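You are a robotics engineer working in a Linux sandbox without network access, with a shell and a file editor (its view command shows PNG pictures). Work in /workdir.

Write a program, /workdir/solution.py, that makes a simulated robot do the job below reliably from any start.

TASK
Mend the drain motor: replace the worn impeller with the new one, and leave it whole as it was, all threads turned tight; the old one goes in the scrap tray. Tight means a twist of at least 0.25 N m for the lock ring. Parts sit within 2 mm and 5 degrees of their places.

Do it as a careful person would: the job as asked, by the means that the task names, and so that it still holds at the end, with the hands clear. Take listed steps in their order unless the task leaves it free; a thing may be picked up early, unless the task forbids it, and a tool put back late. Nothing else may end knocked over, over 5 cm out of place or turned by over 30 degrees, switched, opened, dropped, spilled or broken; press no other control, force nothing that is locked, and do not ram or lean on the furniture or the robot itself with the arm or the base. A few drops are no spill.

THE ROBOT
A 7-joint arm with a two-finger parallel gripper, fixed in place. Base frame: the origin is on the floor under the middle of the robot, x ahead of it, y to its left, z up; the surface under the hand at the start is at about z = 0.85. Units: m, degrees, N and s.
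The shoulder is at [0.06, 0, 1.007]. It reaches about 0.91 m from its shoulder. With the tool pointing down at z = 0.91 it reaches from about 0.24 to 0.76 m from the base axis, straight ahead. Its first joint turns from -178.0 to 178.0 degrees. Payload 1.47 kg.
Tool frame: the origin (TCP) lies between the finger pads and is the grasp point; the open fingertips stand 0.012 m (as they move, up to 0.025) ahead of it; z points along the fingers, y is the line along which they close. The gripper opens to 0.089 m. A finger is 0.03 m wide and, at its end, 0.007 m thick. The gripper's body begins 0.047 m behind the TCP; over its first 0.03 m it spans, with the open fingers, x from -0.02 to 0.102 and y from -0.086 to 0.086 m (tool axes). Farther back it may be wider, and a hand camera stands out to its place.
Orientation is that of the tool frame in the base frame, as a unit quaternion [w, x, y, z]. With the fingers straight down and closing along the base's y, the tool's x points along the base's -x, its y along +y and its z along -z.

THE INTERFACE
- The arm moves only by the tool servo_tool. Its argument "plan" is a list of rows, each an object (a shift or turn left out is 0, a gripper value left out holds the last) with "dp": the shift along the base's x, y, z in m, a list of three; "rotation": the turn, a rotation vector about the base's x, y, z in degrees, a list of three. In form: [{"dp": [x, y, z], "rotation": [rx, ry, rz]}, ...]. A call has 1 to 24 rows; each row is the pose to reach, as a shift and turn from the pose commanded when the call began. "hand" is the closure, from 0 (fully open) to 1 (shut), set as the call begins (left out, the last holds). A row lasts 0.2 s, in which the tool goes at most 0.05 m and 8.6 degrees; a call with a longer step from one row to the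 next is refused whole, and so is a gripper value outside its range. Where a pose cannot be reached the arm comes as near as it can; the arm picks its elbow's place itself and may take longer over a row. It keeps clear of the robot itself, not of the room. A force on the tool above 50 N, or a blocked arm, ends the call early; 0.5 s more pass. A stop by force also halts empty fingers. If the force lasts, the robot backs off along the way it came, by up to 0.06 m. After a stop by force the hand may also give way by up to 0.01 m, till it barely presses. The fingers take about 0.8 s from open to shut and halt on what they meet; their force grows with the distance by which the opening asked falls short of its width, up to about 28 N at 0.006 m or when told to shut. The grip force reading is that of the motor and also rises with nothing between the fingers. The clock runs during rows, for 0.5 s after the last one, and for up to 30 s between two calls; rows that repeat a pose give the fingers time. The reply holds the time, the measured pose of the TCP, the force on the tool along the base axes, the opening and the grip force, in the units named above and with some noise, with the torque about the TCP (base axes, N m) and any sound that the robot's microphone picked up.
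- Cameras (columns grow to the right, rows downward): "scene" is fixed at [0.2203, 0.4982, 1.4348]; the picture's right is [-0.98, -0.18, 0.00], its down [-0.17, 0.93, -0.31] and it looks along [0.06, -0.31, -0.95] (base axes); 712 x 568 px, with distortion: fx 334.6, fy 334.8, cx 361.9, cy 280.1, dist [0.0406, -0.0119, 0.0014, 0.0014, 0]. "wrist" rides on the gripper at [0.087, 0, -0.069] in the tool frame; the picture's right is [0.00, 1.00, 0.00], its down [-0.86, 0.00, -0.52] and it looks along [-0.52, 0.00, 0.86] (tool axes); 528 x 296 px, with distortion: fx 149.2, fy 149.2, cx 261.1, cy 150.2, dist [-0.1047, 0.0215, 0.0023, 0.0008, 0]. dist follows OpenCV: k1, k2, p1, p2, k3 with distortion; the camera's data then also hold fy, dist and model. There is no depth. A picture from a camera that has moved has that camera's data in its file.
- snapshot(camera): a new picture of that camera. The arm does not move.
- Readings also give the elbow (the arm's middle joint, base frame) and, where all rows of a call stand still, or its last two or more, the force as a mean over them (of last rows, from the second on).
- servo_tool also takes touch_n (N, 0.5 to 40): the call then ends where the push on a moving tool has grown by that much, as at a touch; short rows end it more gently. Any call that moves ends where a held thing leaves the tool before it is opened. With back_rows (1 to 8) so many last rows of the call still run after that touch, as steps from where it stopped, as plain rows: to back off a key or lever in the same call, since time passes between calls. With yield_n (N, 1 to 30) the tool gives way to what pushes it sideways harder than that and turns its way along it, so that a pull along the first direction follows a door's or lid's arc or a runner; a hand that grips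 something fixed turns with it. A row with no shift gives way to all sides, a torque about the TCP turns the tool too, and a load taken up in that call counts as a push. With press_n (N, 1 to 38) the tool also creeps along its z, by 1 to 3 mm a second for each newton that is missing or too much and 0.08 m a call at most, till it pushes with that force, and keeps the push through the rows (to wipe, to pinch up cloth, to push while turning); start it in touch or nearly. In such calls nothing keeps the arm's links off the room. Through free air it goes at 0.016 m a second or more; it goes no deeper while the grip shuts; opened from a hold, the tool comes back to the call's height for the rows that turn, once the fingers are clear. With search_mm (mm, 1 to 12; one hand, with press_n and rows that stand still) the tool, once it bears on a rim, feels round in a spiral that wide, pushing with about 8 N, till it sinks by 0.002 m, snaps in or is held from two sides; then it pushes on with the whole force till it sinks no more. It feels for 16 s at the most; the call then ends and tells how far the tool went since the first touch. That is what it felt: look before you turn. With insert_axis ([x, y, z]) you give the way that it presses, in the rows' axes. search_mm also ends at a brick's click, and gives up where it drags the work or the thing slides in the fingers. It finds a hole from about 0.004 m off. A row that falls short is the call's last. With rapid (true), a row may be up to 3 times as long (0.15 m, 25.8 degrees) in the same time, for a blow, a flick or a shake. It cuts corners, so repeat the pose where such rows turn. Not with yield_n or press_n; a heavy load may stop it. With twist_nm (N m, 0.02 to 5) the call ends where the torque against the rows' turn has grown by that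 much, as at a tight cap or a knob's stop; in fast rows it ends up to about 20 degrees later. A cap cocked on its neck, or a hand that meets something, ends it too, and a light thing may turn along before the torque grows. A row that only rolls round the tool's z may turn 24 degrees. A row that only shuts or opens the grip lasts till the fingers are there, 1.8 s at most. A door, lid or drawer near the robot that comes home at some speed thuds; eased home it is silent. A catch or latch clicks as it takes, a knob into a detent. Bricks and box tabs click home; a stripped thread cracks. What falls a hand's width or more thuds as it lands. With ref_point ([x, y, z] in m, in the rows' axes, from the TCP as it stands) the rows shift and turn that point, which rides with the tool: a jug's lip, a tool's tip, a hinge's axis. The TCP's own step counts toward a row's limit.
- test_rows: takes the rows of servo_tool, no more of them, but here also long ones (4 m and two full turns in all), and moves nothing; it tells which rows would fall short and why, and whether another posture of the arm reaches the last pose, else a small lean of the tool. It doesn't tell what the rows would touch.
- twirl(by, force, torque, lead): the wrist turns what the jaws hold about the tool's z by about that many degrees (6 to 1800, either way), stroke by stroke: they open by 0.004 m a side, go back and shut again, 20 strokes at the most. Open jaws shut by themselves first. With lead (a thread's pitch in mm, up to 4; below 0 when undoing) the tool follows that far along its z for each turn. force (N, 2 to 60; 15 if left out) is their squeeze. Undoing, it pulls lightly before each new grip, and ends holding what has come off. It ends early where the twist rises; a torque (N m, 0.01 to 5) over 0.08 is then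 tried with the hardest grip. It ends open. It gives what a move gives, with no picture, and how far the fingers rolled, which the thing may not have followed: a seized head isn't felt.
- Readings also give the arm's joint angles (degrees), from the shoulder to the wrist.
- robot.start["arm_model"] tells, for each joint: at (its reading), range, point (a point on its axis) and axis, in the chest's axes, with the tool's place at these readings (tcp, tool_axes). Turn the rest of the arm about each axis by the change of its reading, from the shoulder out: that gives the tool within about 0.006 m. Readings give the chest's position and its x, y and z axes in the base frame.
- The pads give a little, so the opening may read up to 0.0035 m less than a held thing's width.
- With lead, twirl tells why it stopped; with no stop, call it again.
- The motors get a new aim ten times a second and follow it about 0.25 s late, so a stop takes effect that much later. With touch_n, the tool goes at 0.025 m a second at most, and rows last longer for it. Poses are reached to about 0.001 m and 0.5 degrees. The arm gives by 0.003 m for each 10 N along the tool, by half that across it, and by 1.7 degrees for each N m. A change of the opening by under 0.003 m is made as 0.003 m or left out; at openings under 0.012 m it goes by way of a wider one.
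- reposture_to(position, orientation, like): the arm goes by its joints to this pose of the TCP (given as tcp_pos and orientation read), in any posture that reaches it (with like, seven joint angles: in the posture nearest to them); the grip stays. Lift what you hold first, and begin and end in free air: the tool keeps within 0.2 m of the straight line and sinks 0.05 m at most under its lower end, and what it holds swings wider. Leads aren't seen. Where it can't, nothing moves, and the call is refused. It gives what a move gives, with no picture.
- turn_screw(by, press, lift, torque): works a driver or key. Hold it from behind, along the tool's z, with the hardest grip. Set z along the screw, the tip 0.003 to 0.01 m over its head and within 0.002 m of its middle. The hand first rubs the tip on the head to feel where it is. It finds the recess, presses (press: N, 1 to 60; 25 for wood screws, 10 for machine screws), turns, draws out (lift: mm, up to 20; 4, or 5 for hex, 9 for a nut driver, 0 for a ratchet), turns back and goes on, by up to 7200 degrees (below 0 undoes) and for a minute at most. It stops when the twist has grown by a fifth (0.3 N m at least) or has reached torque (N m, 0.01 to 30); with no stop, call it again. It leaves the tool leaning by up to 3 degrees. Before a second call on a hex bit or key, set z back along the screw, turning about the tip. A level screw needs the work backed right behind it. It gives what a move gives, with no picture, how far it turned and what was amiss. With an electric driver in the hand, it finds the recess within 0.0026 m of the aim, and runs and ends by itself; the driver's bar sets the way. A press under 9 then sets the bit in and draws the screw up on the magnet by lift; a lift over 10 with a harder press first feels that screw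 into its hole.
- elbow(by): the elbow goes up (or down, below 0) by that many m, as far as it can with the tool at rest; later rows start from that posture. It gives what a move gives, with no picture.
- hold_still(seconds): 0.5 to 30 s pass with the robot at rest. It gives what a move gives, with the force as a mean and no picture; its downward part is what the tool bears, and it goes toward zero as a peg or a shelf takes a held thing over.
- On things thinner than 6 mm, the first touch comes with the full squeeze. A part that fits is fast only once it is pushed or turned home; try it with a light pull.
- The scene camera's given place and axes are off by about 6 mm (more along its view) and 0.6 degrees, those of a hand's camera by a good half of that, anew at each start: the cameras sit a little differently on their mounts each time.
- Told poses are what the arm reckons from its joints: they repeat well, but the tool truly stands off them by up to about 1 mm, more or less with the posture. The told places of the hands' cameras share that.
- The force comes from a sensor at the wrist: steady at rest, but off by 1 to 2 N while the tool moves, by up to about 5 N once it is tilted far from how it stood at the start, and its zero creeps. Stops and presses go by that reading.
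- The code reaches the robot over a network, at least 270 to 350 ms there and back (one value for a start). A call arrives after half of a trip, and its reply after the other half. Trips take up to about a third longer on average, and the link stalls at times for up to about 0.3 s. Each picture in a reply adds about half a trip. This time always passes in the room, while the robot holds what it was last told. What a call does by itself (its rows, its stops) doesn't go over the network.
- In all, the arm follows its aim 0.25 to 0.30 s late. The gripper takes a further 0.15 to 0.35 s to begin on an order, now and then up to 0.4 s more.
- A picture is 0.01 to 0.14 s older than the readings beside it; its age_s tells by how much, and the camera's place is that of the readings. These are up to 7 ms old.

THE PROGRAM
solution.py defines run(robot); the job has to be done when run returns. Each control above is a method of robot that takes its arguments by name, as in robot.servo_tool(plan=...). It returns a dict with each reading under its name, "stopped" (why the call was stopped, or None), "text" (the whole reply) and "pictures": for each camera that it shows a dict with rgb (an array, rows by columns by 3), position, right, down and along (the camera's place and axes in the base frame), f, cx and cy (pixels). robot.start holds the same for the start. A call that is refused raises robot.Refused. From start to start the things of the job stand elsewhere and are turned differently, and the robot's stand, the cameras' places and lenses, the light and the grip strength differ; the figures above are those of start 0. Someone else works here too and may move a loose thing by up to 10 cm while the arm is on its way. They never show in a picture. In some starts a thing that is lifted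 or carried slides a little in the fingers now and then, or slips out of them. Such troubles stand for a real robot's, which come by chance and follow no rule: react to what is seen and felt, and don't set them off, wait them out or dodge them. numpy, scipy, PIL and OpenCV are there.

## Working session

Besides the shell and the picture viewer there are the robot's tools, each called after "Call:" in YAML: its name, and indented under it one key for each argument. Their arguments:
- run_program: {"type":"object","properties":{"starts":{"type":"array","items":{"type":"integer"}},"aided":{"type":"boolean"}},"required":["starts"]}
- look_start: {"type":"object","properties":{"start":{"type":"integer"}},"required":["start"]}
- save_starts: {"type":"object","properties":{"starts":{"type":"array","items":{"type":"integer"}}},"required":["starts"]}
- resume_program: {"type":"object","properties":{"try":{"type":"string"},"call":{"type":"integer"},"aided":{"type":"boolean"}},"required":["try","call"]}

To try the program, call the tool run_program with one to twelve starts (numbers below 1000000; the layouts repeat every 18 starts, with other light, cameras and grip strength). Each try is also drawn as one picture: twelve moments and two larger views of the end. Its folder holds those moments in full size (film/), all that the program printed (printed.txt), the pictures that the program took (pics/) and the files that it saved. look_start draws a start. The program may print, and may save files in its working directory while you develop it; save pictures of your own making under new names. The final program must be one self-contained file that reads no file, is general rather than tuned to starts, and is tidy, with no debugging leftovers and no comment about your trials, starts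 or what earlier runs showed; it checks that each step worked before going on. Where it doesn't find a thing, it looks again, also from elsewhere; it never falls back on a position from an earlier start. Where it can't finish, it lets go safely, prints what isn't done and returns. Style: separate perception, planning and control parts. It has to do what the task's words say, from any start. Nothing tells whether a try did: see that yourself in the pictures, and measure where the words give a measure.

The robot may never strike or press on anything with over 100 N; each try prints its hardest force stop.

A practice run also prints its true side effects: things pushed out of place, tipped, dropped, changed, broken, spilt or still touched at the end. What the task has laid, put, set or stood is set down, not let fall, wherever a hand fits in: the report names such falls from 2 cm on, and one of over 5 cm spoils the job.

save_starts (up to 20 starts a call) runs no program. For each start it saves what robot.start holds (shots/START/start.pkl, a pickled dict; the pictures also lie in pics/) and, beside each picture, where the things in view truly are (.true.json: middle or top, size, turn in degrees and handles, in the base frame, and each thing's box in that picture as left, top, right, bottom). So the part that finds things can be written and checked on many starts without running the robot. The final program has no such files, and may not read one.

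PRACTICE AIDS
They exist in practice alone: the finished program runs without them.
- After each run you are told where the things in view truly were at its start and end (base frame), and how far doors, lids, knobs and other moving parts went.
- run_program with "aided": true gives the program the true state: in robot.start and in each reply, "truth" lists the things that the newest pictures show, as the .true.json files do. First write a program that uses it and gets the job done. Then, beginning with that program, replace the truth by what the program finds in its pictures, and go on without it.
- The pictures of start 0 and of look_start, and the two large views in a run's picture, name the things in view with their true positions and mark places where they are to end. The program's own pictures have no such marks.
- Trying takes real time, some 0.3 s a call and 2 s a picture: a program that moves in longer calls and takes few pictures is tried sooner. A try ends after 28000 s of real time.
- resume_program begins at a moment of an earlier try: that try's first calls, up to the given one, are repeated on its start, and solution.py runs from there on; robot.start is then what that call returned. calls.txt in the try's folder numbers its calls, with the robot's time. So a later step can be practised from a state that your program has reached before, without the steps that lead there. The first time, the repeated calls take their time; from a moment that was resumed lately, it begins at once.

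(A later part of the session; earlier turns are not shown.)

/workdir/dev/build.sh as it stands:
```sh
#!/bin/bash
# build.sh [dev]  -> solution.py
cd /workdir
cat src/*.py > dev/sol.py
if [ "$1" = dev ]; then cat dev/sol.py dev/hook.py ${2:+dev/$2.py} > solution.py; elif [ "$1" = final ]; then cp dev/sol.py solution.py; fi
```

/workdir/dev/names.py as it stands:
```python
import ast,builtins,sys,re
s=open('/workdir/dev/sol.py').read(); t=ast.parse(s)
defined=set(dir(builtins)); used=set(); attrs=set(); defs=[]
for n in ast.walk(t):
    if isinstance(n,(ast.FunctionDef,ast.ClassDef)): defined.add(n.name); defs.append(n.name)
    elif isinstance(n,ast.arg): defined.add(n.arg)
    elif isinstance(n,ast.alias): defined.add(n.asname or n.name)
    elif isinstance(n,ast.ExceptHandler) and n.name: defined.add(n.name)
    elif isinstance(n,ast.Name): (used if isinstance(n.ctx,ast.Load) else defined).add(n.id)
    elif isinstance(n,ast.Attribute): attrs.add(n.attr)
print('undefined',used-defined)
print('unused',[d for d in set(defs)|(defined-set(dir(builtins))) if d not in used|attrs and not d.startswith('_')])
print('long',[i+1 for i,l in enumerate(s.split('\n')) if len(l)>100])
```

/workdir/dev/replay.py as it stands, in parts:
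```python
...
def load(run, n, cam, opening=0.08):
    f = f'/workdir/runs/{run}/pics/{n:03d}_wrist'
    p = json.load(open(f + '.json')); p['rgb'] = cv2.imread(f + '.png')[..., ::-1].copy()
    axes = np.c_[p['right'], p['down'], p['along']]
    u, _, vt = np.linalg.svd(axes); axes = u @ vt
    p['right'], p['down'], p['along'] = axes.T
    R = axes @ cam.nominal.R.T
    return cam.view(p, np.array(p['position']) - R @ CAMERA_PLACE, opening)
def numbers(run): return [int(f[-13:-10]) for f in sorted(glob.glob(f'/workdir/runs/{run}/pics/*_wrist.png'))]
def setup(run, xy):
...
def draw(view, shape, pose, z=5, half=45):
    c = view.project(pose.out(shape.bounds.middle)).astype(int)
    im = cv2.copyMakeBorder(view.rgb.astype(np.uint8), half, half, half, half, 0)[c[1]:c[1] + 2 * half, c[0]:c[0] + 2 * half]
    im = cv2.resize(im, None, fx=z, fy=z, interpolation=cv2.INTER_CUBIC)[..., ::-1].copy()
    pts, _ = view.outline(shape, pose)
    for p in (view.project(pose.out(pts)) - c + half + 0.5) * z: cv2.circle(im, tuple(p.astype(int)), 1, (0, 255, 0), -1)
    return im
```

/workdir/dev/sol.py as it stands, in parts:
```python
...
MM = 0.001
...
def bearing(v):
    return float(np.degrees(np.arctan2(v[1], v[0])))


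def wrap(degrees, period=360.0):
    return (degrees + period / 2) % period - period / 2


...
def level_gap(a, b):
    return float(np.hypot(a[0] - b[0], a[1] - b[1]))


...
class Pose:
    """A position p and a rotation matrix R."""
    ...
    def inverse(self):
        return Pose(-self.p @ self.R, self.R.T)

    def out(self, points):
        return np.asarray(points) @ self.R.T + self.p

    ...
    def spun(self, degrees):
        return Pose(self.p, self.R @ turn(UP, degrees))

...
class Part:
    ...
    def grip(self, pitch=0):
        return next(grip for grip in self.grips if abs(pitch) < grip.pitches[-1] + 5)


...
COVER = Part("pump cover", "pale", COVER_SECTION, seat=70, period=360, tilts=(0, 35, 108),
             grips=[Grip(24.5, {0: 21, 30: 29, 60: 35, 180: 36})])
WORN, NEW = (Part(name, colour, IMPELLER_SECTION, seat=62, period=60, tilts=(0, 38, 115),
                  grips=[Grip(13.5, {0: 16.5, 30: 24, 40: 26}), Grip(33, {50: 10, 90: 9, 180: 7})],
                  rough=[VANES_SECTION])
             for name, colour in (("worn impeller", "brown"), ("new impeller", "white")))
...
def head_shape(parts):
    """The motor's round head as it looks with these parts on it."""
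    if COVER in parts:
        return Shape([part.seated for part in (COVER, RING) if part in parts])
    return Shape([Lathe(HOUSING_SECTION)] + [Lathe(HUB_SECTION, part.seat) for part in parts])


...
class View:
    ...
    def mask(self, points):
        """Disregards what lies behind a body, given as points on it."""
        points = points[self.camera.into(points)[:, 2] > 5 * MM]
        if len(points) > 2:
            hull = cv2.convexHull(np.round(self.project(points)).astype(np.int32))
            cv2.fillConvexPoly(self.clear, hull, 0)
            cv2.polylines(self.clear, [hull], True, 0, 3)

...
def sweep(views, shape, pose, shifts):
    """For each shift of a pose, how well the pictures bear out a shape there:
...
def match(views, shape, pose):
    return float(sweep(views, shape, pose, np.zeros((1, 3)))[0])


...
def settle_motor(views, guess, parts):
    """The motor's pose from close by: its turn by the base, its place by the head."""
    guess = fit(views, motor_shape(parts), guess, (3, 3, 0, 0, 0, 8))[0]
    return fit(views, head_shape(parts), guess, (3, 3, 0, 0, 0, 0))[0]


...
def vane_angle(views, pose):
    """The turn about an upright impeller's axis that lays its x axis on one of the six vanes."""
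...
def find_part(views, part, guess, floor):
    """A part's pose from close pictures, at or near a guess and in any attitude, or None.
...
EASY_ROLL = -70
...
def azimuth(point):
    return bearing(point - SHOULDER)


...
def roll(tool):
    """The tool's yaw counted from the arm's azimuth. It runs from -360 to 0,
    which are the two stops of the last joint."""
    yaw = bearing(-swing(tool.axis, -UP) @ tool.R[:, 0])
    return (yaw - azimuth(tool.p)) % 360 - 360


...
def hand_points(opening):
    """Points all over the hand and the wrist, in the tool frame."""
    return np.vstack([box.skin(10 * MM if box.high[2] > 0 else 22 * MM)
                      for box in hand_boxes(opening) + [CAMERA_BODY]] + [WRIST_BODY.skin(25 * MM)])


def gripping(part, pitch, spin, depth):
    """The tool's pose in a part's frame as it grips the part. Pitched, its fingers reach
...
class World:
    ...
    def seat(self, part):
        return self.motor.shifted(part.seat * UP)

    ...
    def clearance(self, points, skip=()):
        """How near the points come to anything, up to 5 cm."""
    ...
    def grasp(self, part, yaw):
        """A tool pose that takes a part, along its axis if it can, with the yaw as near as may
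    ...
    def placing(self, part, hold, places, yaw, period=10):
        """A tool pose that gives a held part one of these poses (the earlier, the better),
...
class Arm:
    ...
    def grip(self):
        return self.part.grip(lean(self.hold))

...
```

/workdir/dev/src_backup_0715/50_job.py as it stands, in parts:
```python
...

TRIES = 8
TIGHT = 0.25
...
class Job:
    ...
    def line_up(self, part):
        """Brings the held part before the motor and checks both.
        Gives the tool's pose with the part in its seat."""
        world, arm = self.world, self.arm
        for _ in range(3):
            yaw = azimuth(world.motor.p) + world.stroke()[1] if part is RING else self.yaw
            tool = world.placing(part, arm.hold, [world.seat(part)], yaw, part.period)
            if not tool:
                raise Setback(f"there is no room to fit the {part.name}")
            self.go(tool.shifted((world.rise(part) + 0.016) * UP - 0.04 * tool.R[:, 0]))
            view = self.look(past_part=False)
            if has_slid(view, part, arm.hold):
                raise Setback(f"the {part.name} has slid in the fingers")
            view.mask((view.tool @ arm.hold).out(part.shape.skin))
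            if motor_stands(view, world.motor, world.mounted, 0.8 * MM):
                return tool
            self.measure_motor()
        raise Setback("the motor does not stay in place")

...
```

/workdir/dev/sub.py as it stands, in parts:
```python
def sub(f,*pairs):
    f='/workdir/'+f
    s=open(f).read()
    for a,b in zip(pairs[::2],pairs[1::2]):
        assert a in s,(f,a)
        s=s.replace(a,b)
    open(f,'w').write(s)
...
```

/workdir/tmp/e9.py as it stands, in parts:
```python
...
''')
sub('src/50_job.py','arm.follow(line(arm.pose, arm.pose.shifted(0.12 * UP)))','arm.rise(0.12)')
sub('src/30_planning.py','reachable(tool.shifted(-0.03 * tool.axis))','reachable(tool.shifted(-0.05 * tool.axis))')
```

```bash
cd /workdir && python - <<'E'
import cv2,numpy as np
ns=[201,208,210,212,215,222,226,228,246,253,255,281,309,337,344,351]
t=[]
for n in ns:
    im=cv2.imread(f'runs/034_start403/pics/{n:03d}_wrist.png')[40:200,181:341]
    im=cv2.resize(im,None,fx=2,fy=2,interpolation=cv2.INTER_CUBIC); cv2.putText(im,str(n),(4,18),0,0.7,(0,255,255),2); t.append(im)
cv2.imwrite('tmp/crop.png',np.vstack([np.hstack(t[k:k+4]) for k in range(0,16,4)]))
E
```

```text
[ WARN:0@0.027] global loadsave.cpp:275 findDecoder imread_('runs/034_start403/pics/208_wrist.png'): can't open/read file: check file path/integrity
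Traceback (most recent call last):
  File "<stdin>", line 5, in <module>
TypeError: 'NoneType' object is not subscriptable
```

View /workdir/tmp/crop.png

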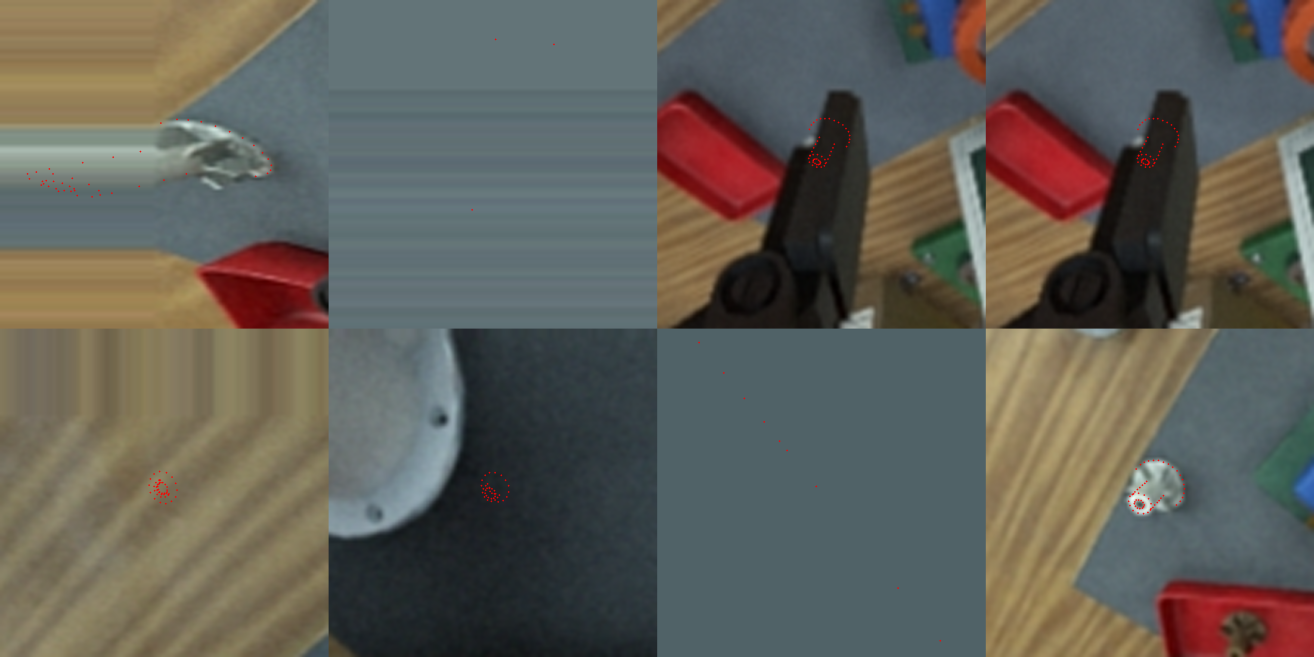

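```bash
cd /workdir && python - <<'E'
import cv2,numpy as np,glob
calls=[int(l.split()[0]) for l in open('runs/034_start403/calls.txt') if 'snapshot' in l]
fs=sorted(glob.glob('runs/034_start403/pics/*_wrist.png'))[1:]
print(len(calls),len(fs)); m=dict(zip(calls,fs))
ns=[201,208,210,212,215,222,226,228,246,253,255,281,309,337,344,351]
t=[]
for n in ns:
    im=cv2.imread(m[n])[40:200,181:341]; print(n,m[n][-13:-10],end='; ')
    im=cv2.resize(im,None,fx=2,fy=2,interpolation=cv2.INTER_CUBIC); cv2.putText(im,str(n),(4,18),0,0.7,(0,255,255),2); t.append(im)
cv2.imwrite('tmp/crop.png',np.vstack([np.hstack(t[k:k+4]) for k in range(0,16,4)]))
E
```

```text
96 96
201 239; 208 247; 210 249; 212 251; 215 254; 222 262; 226 266; 228 268; 246 288; 253 295; 255 297; 281 325; 309 354; 337 383; 344 391; 351 398; 
```

View /workdir/tmp/crop.png

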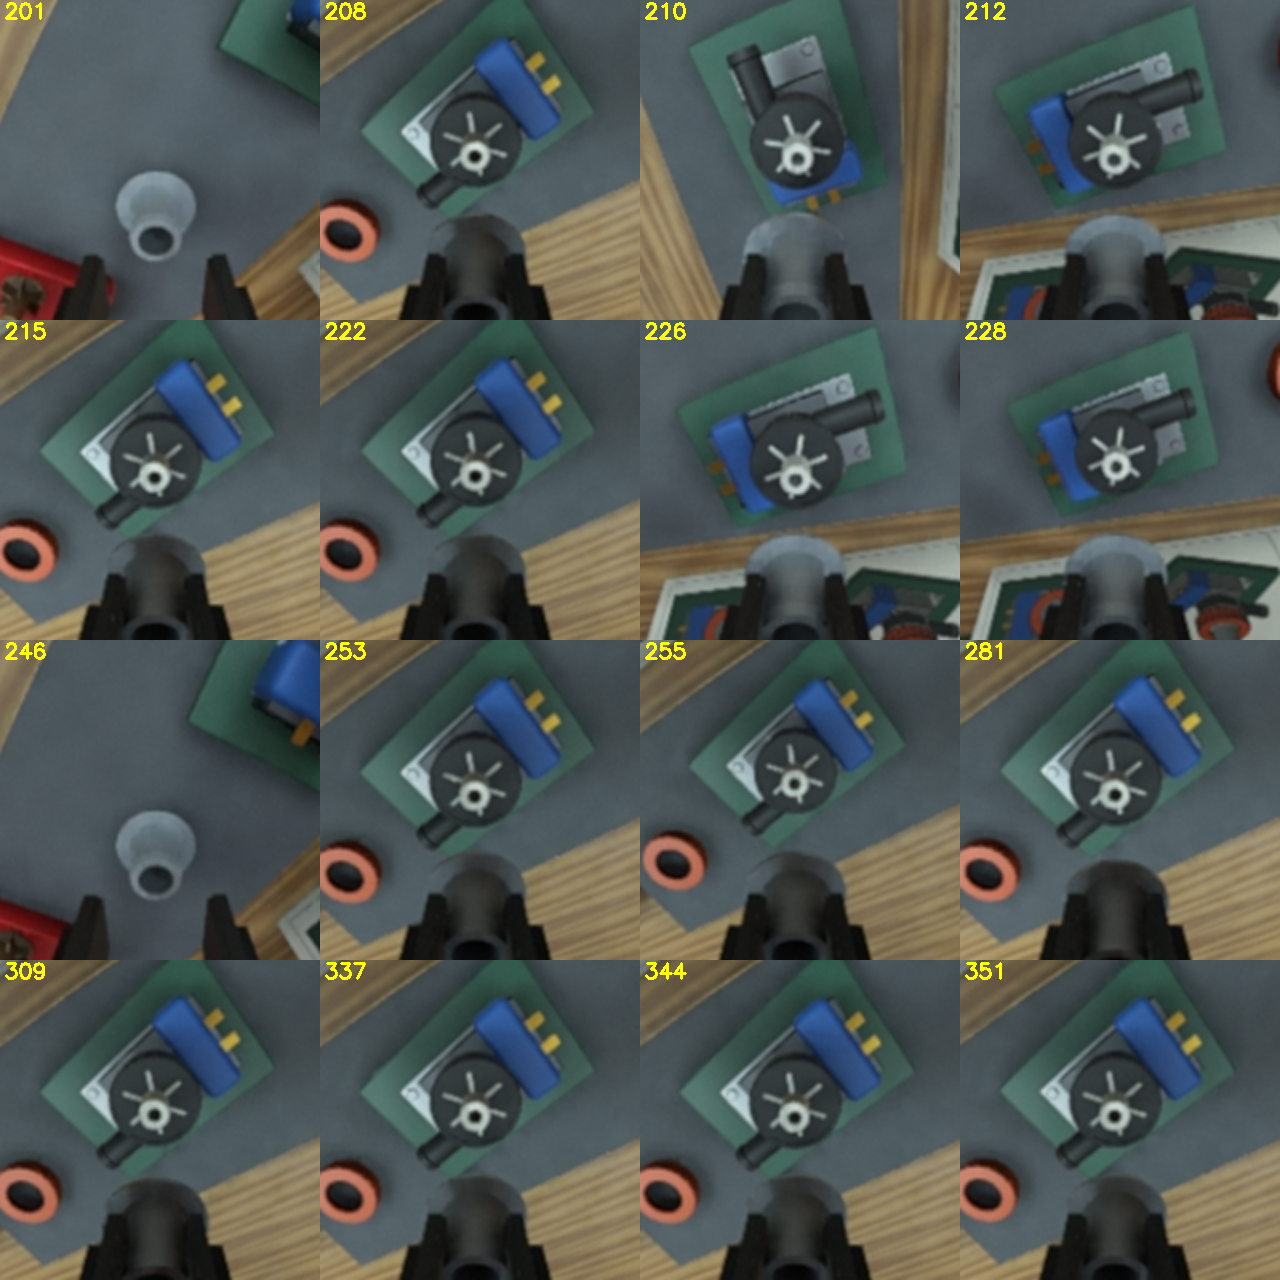

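```bash
cd /workdir && cat > /tmp/r.py <<'E'
import sys; sys.path.insert(0,'/workdir/dev')
from replay import *
run='034_start403'
cam,w=setup(run,(0.35,0.39)); w.mounted=[NEW]
hold=gripping(COVER,0,0,0).inverse()
def v(n):
    x=load(run,n,cam,0.0245); return x
two=[v(249),v(251)]
for x in two: x.mask((x.tool@hold).out(COVER.shape.skin))
m=settle_motor(two,w.motor,w.mounted); print('two',(m.p-w.motor.p)/MM)
slides=np.arange(-12,12,0.2)*MM; ims=[]
for n in (247,249,251,254,262,268,295,297,325,354,383,391,398):
    x=v(n); s=sweep([x],COVER.shape,x.tool@hold,np.outer(slides,x.tool.axis))
    pk=[(round(slides[k]/MM,1),round(s[k],2)) for k in range(1,len(s)-1) if s[k]>=s[k-1] and s[k]>s[k+1] and s[k]>0.2]
    if n in (247,251,295,325): ims.append(draw(x,COVER.shape,x.tool@hold,4,40))
    x.mask((x.tool@hold).out(COVER.shape.skin)); seen=settle_motor([x],m,w.mounted)
    print(n,round(roll(x.tool)),[(float(a),float(b)) for a,b in pk],'motor',((seen.p-m.p)/MM).round(2),round(match([x],head_shape(w.mounted),seen),2))
cv2.imwrite('/workdir/tmp/crop.png',np.clip(np.hstack(ims)*1.6,0,255).astype(np.uint8))
E
python /tmp/r.py
```

```text
two [ 0.081 -0.03   0.   ]
247 -228 [(1.0, 0.73)] motor [0.69 0.18 0.  ] 0.72
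249 -111 [(0.6, 0.71)] motor [-0.22  0.34  0.  ] 0.71
251 -23 [(0.6, 0.75)] motor [ 0.1  -0.24  0.  ] 0.7
254 -227 [(0.8, 0.73)] motor [0.54 0.24 0.  ] 0.72
262 -228 [(1.0, 0.71)] motor [0.61 0.33 0.  ] 0.73
268 -23 [(0.4, 0.81)] motor [-0.37 -0.53  0.  ] 0.67
295 -228 [(2.4, 0.74)] motor [0.71 0.21 0.  ] 0.73
297 -228 [(2.4, 0.73)] motor [0.65 0.12 0.  ] 0.69
325 -228 [(-5.4, 0.78)] motor [0.82 0.12 0.  ] 0.7
354 -229 [(-3.8, 0.73)] motor [0.61 0.16 0.  ] 0.75
383 -228 [(0.4, 0.72)] motor [0.36 0.08 0.  ] 0.72
391 -228 [(0.4, 0.71)] motor [0.58 0.28 0.  ] 0.72
398 -227 [(0.4, 0.7)] motor [ 0.48 -0.03  0.  ] 0.73
```

View /workdir/tmp/crop.png

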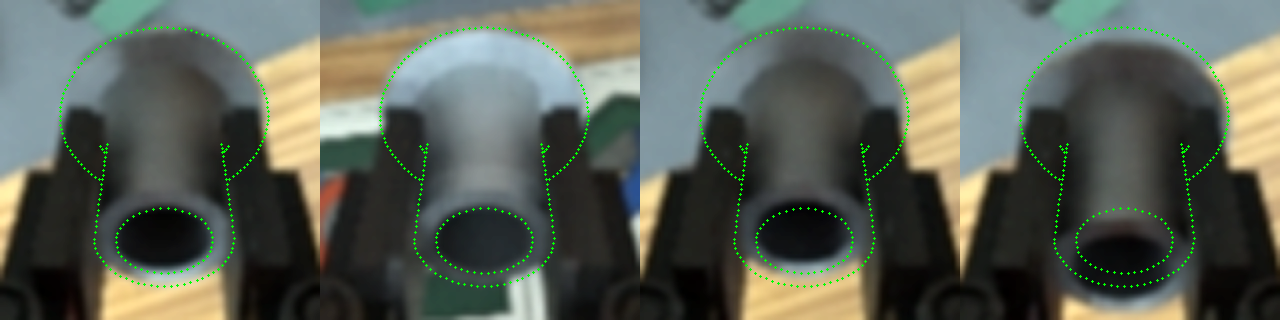

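```bash
cd /workdir && for d in runs/0[123]*_start*; do f=$d/log.txt; [ -f $f ] && grep -B1 'has slid' $f | grep 'true hold' | sed "s|^|$(basename $d)|" ; done | cut -c1-90; echo; for d in runs/019_start23 runs/026_start15 runs/029_start307 runs/029_start310 runs/031_start342 runs/028_start11; do grep 'true hold' $d/log.txt | sed "s|^|$(basename $d)|"; done | cut -c1-90
```

```text
026_start15   true hold pump cover [-0.47 -0.12 -2.8 ] 0 v 47
029_start307   true hold pump cover [-3.18 -0.65  0.21] 1 v 38
029_start307   true hold pump cover [0.22 0.15 6.6 ] 2 v 44
029_start310   true hold new impeller [-0.4   0.25 -5.56] 0 v 33
031_start342   true hold new impeller [-0.07 -0.38 -3.1 ] 0 v 35

019_start23   true hold new impeller [ 0.71 -0.13 -3.6 ] 0 v 35
019_start23   true hold new impeller [ 0.56  0.15 -3.2 ] 0 v 36
026_start15   true hold new impeller [ 0.04 -0.29  1.13] 26 v 36
026_start15   true hold pump cover [-0.47 -0.12 -2.8 ] 0 v 47
026_start15   true hold pump cover [-0.59  0.33 -3.  ] 0 v 48
029_start307   true hold pump cover [-3.18 -0.65  0.21] 1 v 38
029_start307   true hold pump cover [-2.26  0.08  0.4 ] 1 v 39
029_start307   true hold pump cover [0.22 0.15 6.6 ] 2 v 44
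029_start307   true hold pump cover [ 0.2  -0.07  6.9 ] 2 v 45
029_start310   true hold lock ring [-1.01 -1.01 -2.15] 0 v 17
029_start310   true hold pump cover [-1.18 -0.17 -1.7 ] 0 v 21
029_start310   true hold new impeller [-0.4   0.25 -5.56] 0 v 33
029_start310   true hold new impeller [-0.28  0.15 -5.06] 0 v 34
029_start310   true hold new impeller [-0.52 -0.19 -1.7 ] 0 v 41
029_start310   true hold pump cover [-0.31  0.49 -1.9 ] 0 v 48
031_start342   true hold new impeller [-0.07 -0.38 -3.1 ] 0 v 35
031_start342   true hold new impeller [-0.37 -0.27 -2.4 ] 0 v 36
028_start11   true hold lock ring [ 0.01  0.21 -5.15] 0 v 15
028_start11   true hold lock ring [-0.13 -0.12 -5.65] 0 v 16
028_start11   true hold pump cover [ 0.21 -0.45 -5.9 ] 0 v 20
```

```bash
cd /workdir && cat > /tmp/r.py <<'E'
import sys; sys.path.insert(0,'/workdir/dev')
from replay import *
run='034_start406'
cam,w=setup(run,(0.374,0.468)); w.mounted=[]
print('motor yaw',bearing(w.motor.R[:,0]))
ns=numbers(run); c=np.array([0.373,0.338,0.861])
near=[n for n in ns if level_gap(load(run,n,cam).tool.p,c)<0.045]
print([(n,round(roll(load(run,n,cam).tool))) for n in near])
for a,b in zip(near,near[1:]):
    if ns.index(b)-ns.index(a)==1:
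        vs=[load(run,a,cam),load(run,b,cam)]; p=find_part(vs,NEW,Pose(c),w.floor); print(a,b,p and (p.p,round(wrap(bearing(p.R[:,0])+41,60),1)))
        if p: pose=p
w.loose[NEW]=pose; yaw=azimuth(w.motor.p)+EASY_ROLL
t=w.grasp(NEW,yaw); hold=t.inverse()@pose; del w.loose[NEW]
t2=w.placing(NEW,hold,[w.seat(NEW)],yaw,60); print(roll(t),roll(t2),bearing((t2@hold).R[:,0]))
body=hand_points(NEW.grip().opening); up=body[body[:,2]<-10*MM]
for s in range(-90,91,10):
    q=(w.seat(NEW).spun(s))@hold.inverse(); print(s,round(roll(q)),round(w.clearance(q.out(up),[NEW])/MM),end='; ')
E
python /tmp/r.py
```

```text
motor yaw -48.634965044698326
[(34, -25), (36, -115), (166, -115), (168, -25), (173, -57)]
34 36 (array([0.374, 0.337, 0.861]), -1.2)
166 168 (array([0.374, 0.336, 0.861]), 0.1)
168 173 (array([0.374, 0.336, 0.861]), -1.9)
-49.855716320561555 -72.81263073019107 11.36503495530166
-90 -223 37; -80 -213 37; -70 -203 37; -60 -193 37; -50 -183 37; -40 -173 37; -30 -163 37; -20 -153 37; -10 -143 37; 0 -133 37; 10 -123 37; 20 -113 37; 30 -103 37; 40 -93 37; 50 -83 37; 60 -73 37; 70 -63 37; 80 -53 37; 90 -43 37; 
```

```bash
cd /workdir && cat > /tmp/r.py <<'E'
import sys; sys.path.insert(0,'/workdir/dev')
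from replay import *
run='034_start406'
cam,w=setup(run,(0.374,0.468)); w.mounted=[NEW]
ns=[n for n in numbers(run) if 160<n<215]
for n in ns:
    v=load(run,n,cam); print(n,v.tool.p,round(roll(v.tool)+azimuth(v.tool.p),1),round(roll(v.tool)), round(wrap(vane_angle([v],w.seat(NEW)),60),1) if level_gap(v.tool.p,w.motor.p)<0.05 else '')
for a,b in ((166,168),(168,166)):
    vs=[load(run,a,cam),load(run,b,cam)]
    for dx in (0,0.0005,-0.0005): print(round(wrap(vane_angle(vs,Pose([0.3735+dx,0.3365,0.861]))+41,60),1),end=' ')
E
python /tmp/r.py; cat runs/034_start406/printed.txt
```

```text
161 [0.538 0.3   0.936] 7.0 -25 
163 [0.538 0.3   0.936] -82.8 -115 
166 [0.375 0.336 0.932] -67.8 -115 
168 [0.375 0.336 0.932] 21.9 -25 
173 [0.374 0.336 0.953] -10.2 -57 
179 [0.345 0.498 0.999] -18.1 -78 25.6
189 [0.307 0.51  0.995] -50.3 -114 6.2
191 [0.307 0.511 0.995] 39.5 -25 4.9
194 [0.199 0.415 0.927] 46.5 -25 
196 [0.2   0.414 0.927] -43.1 -114 
201 [0.199 0.415 0.947] -10.2 -82 
207 [0.347 0.505 1.017] -8.1 -68 5.5
0.4 0.3 0.6 0.4 0.3 0.6 The drain motor is mended.
```

```bash
cd /workdir && python - <<'E'
import sys; sys.path.insert(0,'/workdir/dev')
from sub import *
sub('src/50_job.py','TRIES = 8','TRIES = 12',
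'''        """Brings the held part before the motor and checks both.
        Gives the tool's pose with the part in its seat."""
        world, arm = self.world, self.arm
        for _ in range(3):
''','''        """Brings the held part before the motor and checks both, the motor less strictly once
        it has been measured afresh. Gives the tool's pose with the part in its seat."""
        world, arm = self.world, self.arm
        for tolerance in (0.8 * MM, 1.5 * MM, 2 * MM):
''','world.mounted, 0.8 * MM):','world.mounted, tolerance):')
E
dev/build.sh final; python dev/names.py; diff solution.py dev/final_0705.py
```

```text
undefined set()
unused []
long []
1342c1342
< TRIES = 12
---
> TRIES = 8
1714,1715c1714,1715
<         """Brings the held part before the motor and checks both, the motor less strictly once
<         it has been measured afresh. Gives the tool's pose with the part in its seat."""
---
>         """Brings the held part before the motor and checks both.
>         Gives the tool's pose with the part in its seat."""
1717c1717
<         for tolerance in (0.8 * MM, 1.5 * MM, 2 * MM):
---
>         for _ in range(3):
1727c1727
<             if motor_stands(view, world.motor, world.mounted, tolerance):
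---
>             if motor_stands(view, world.motor, world.mounted, 0.8 * MM):
```

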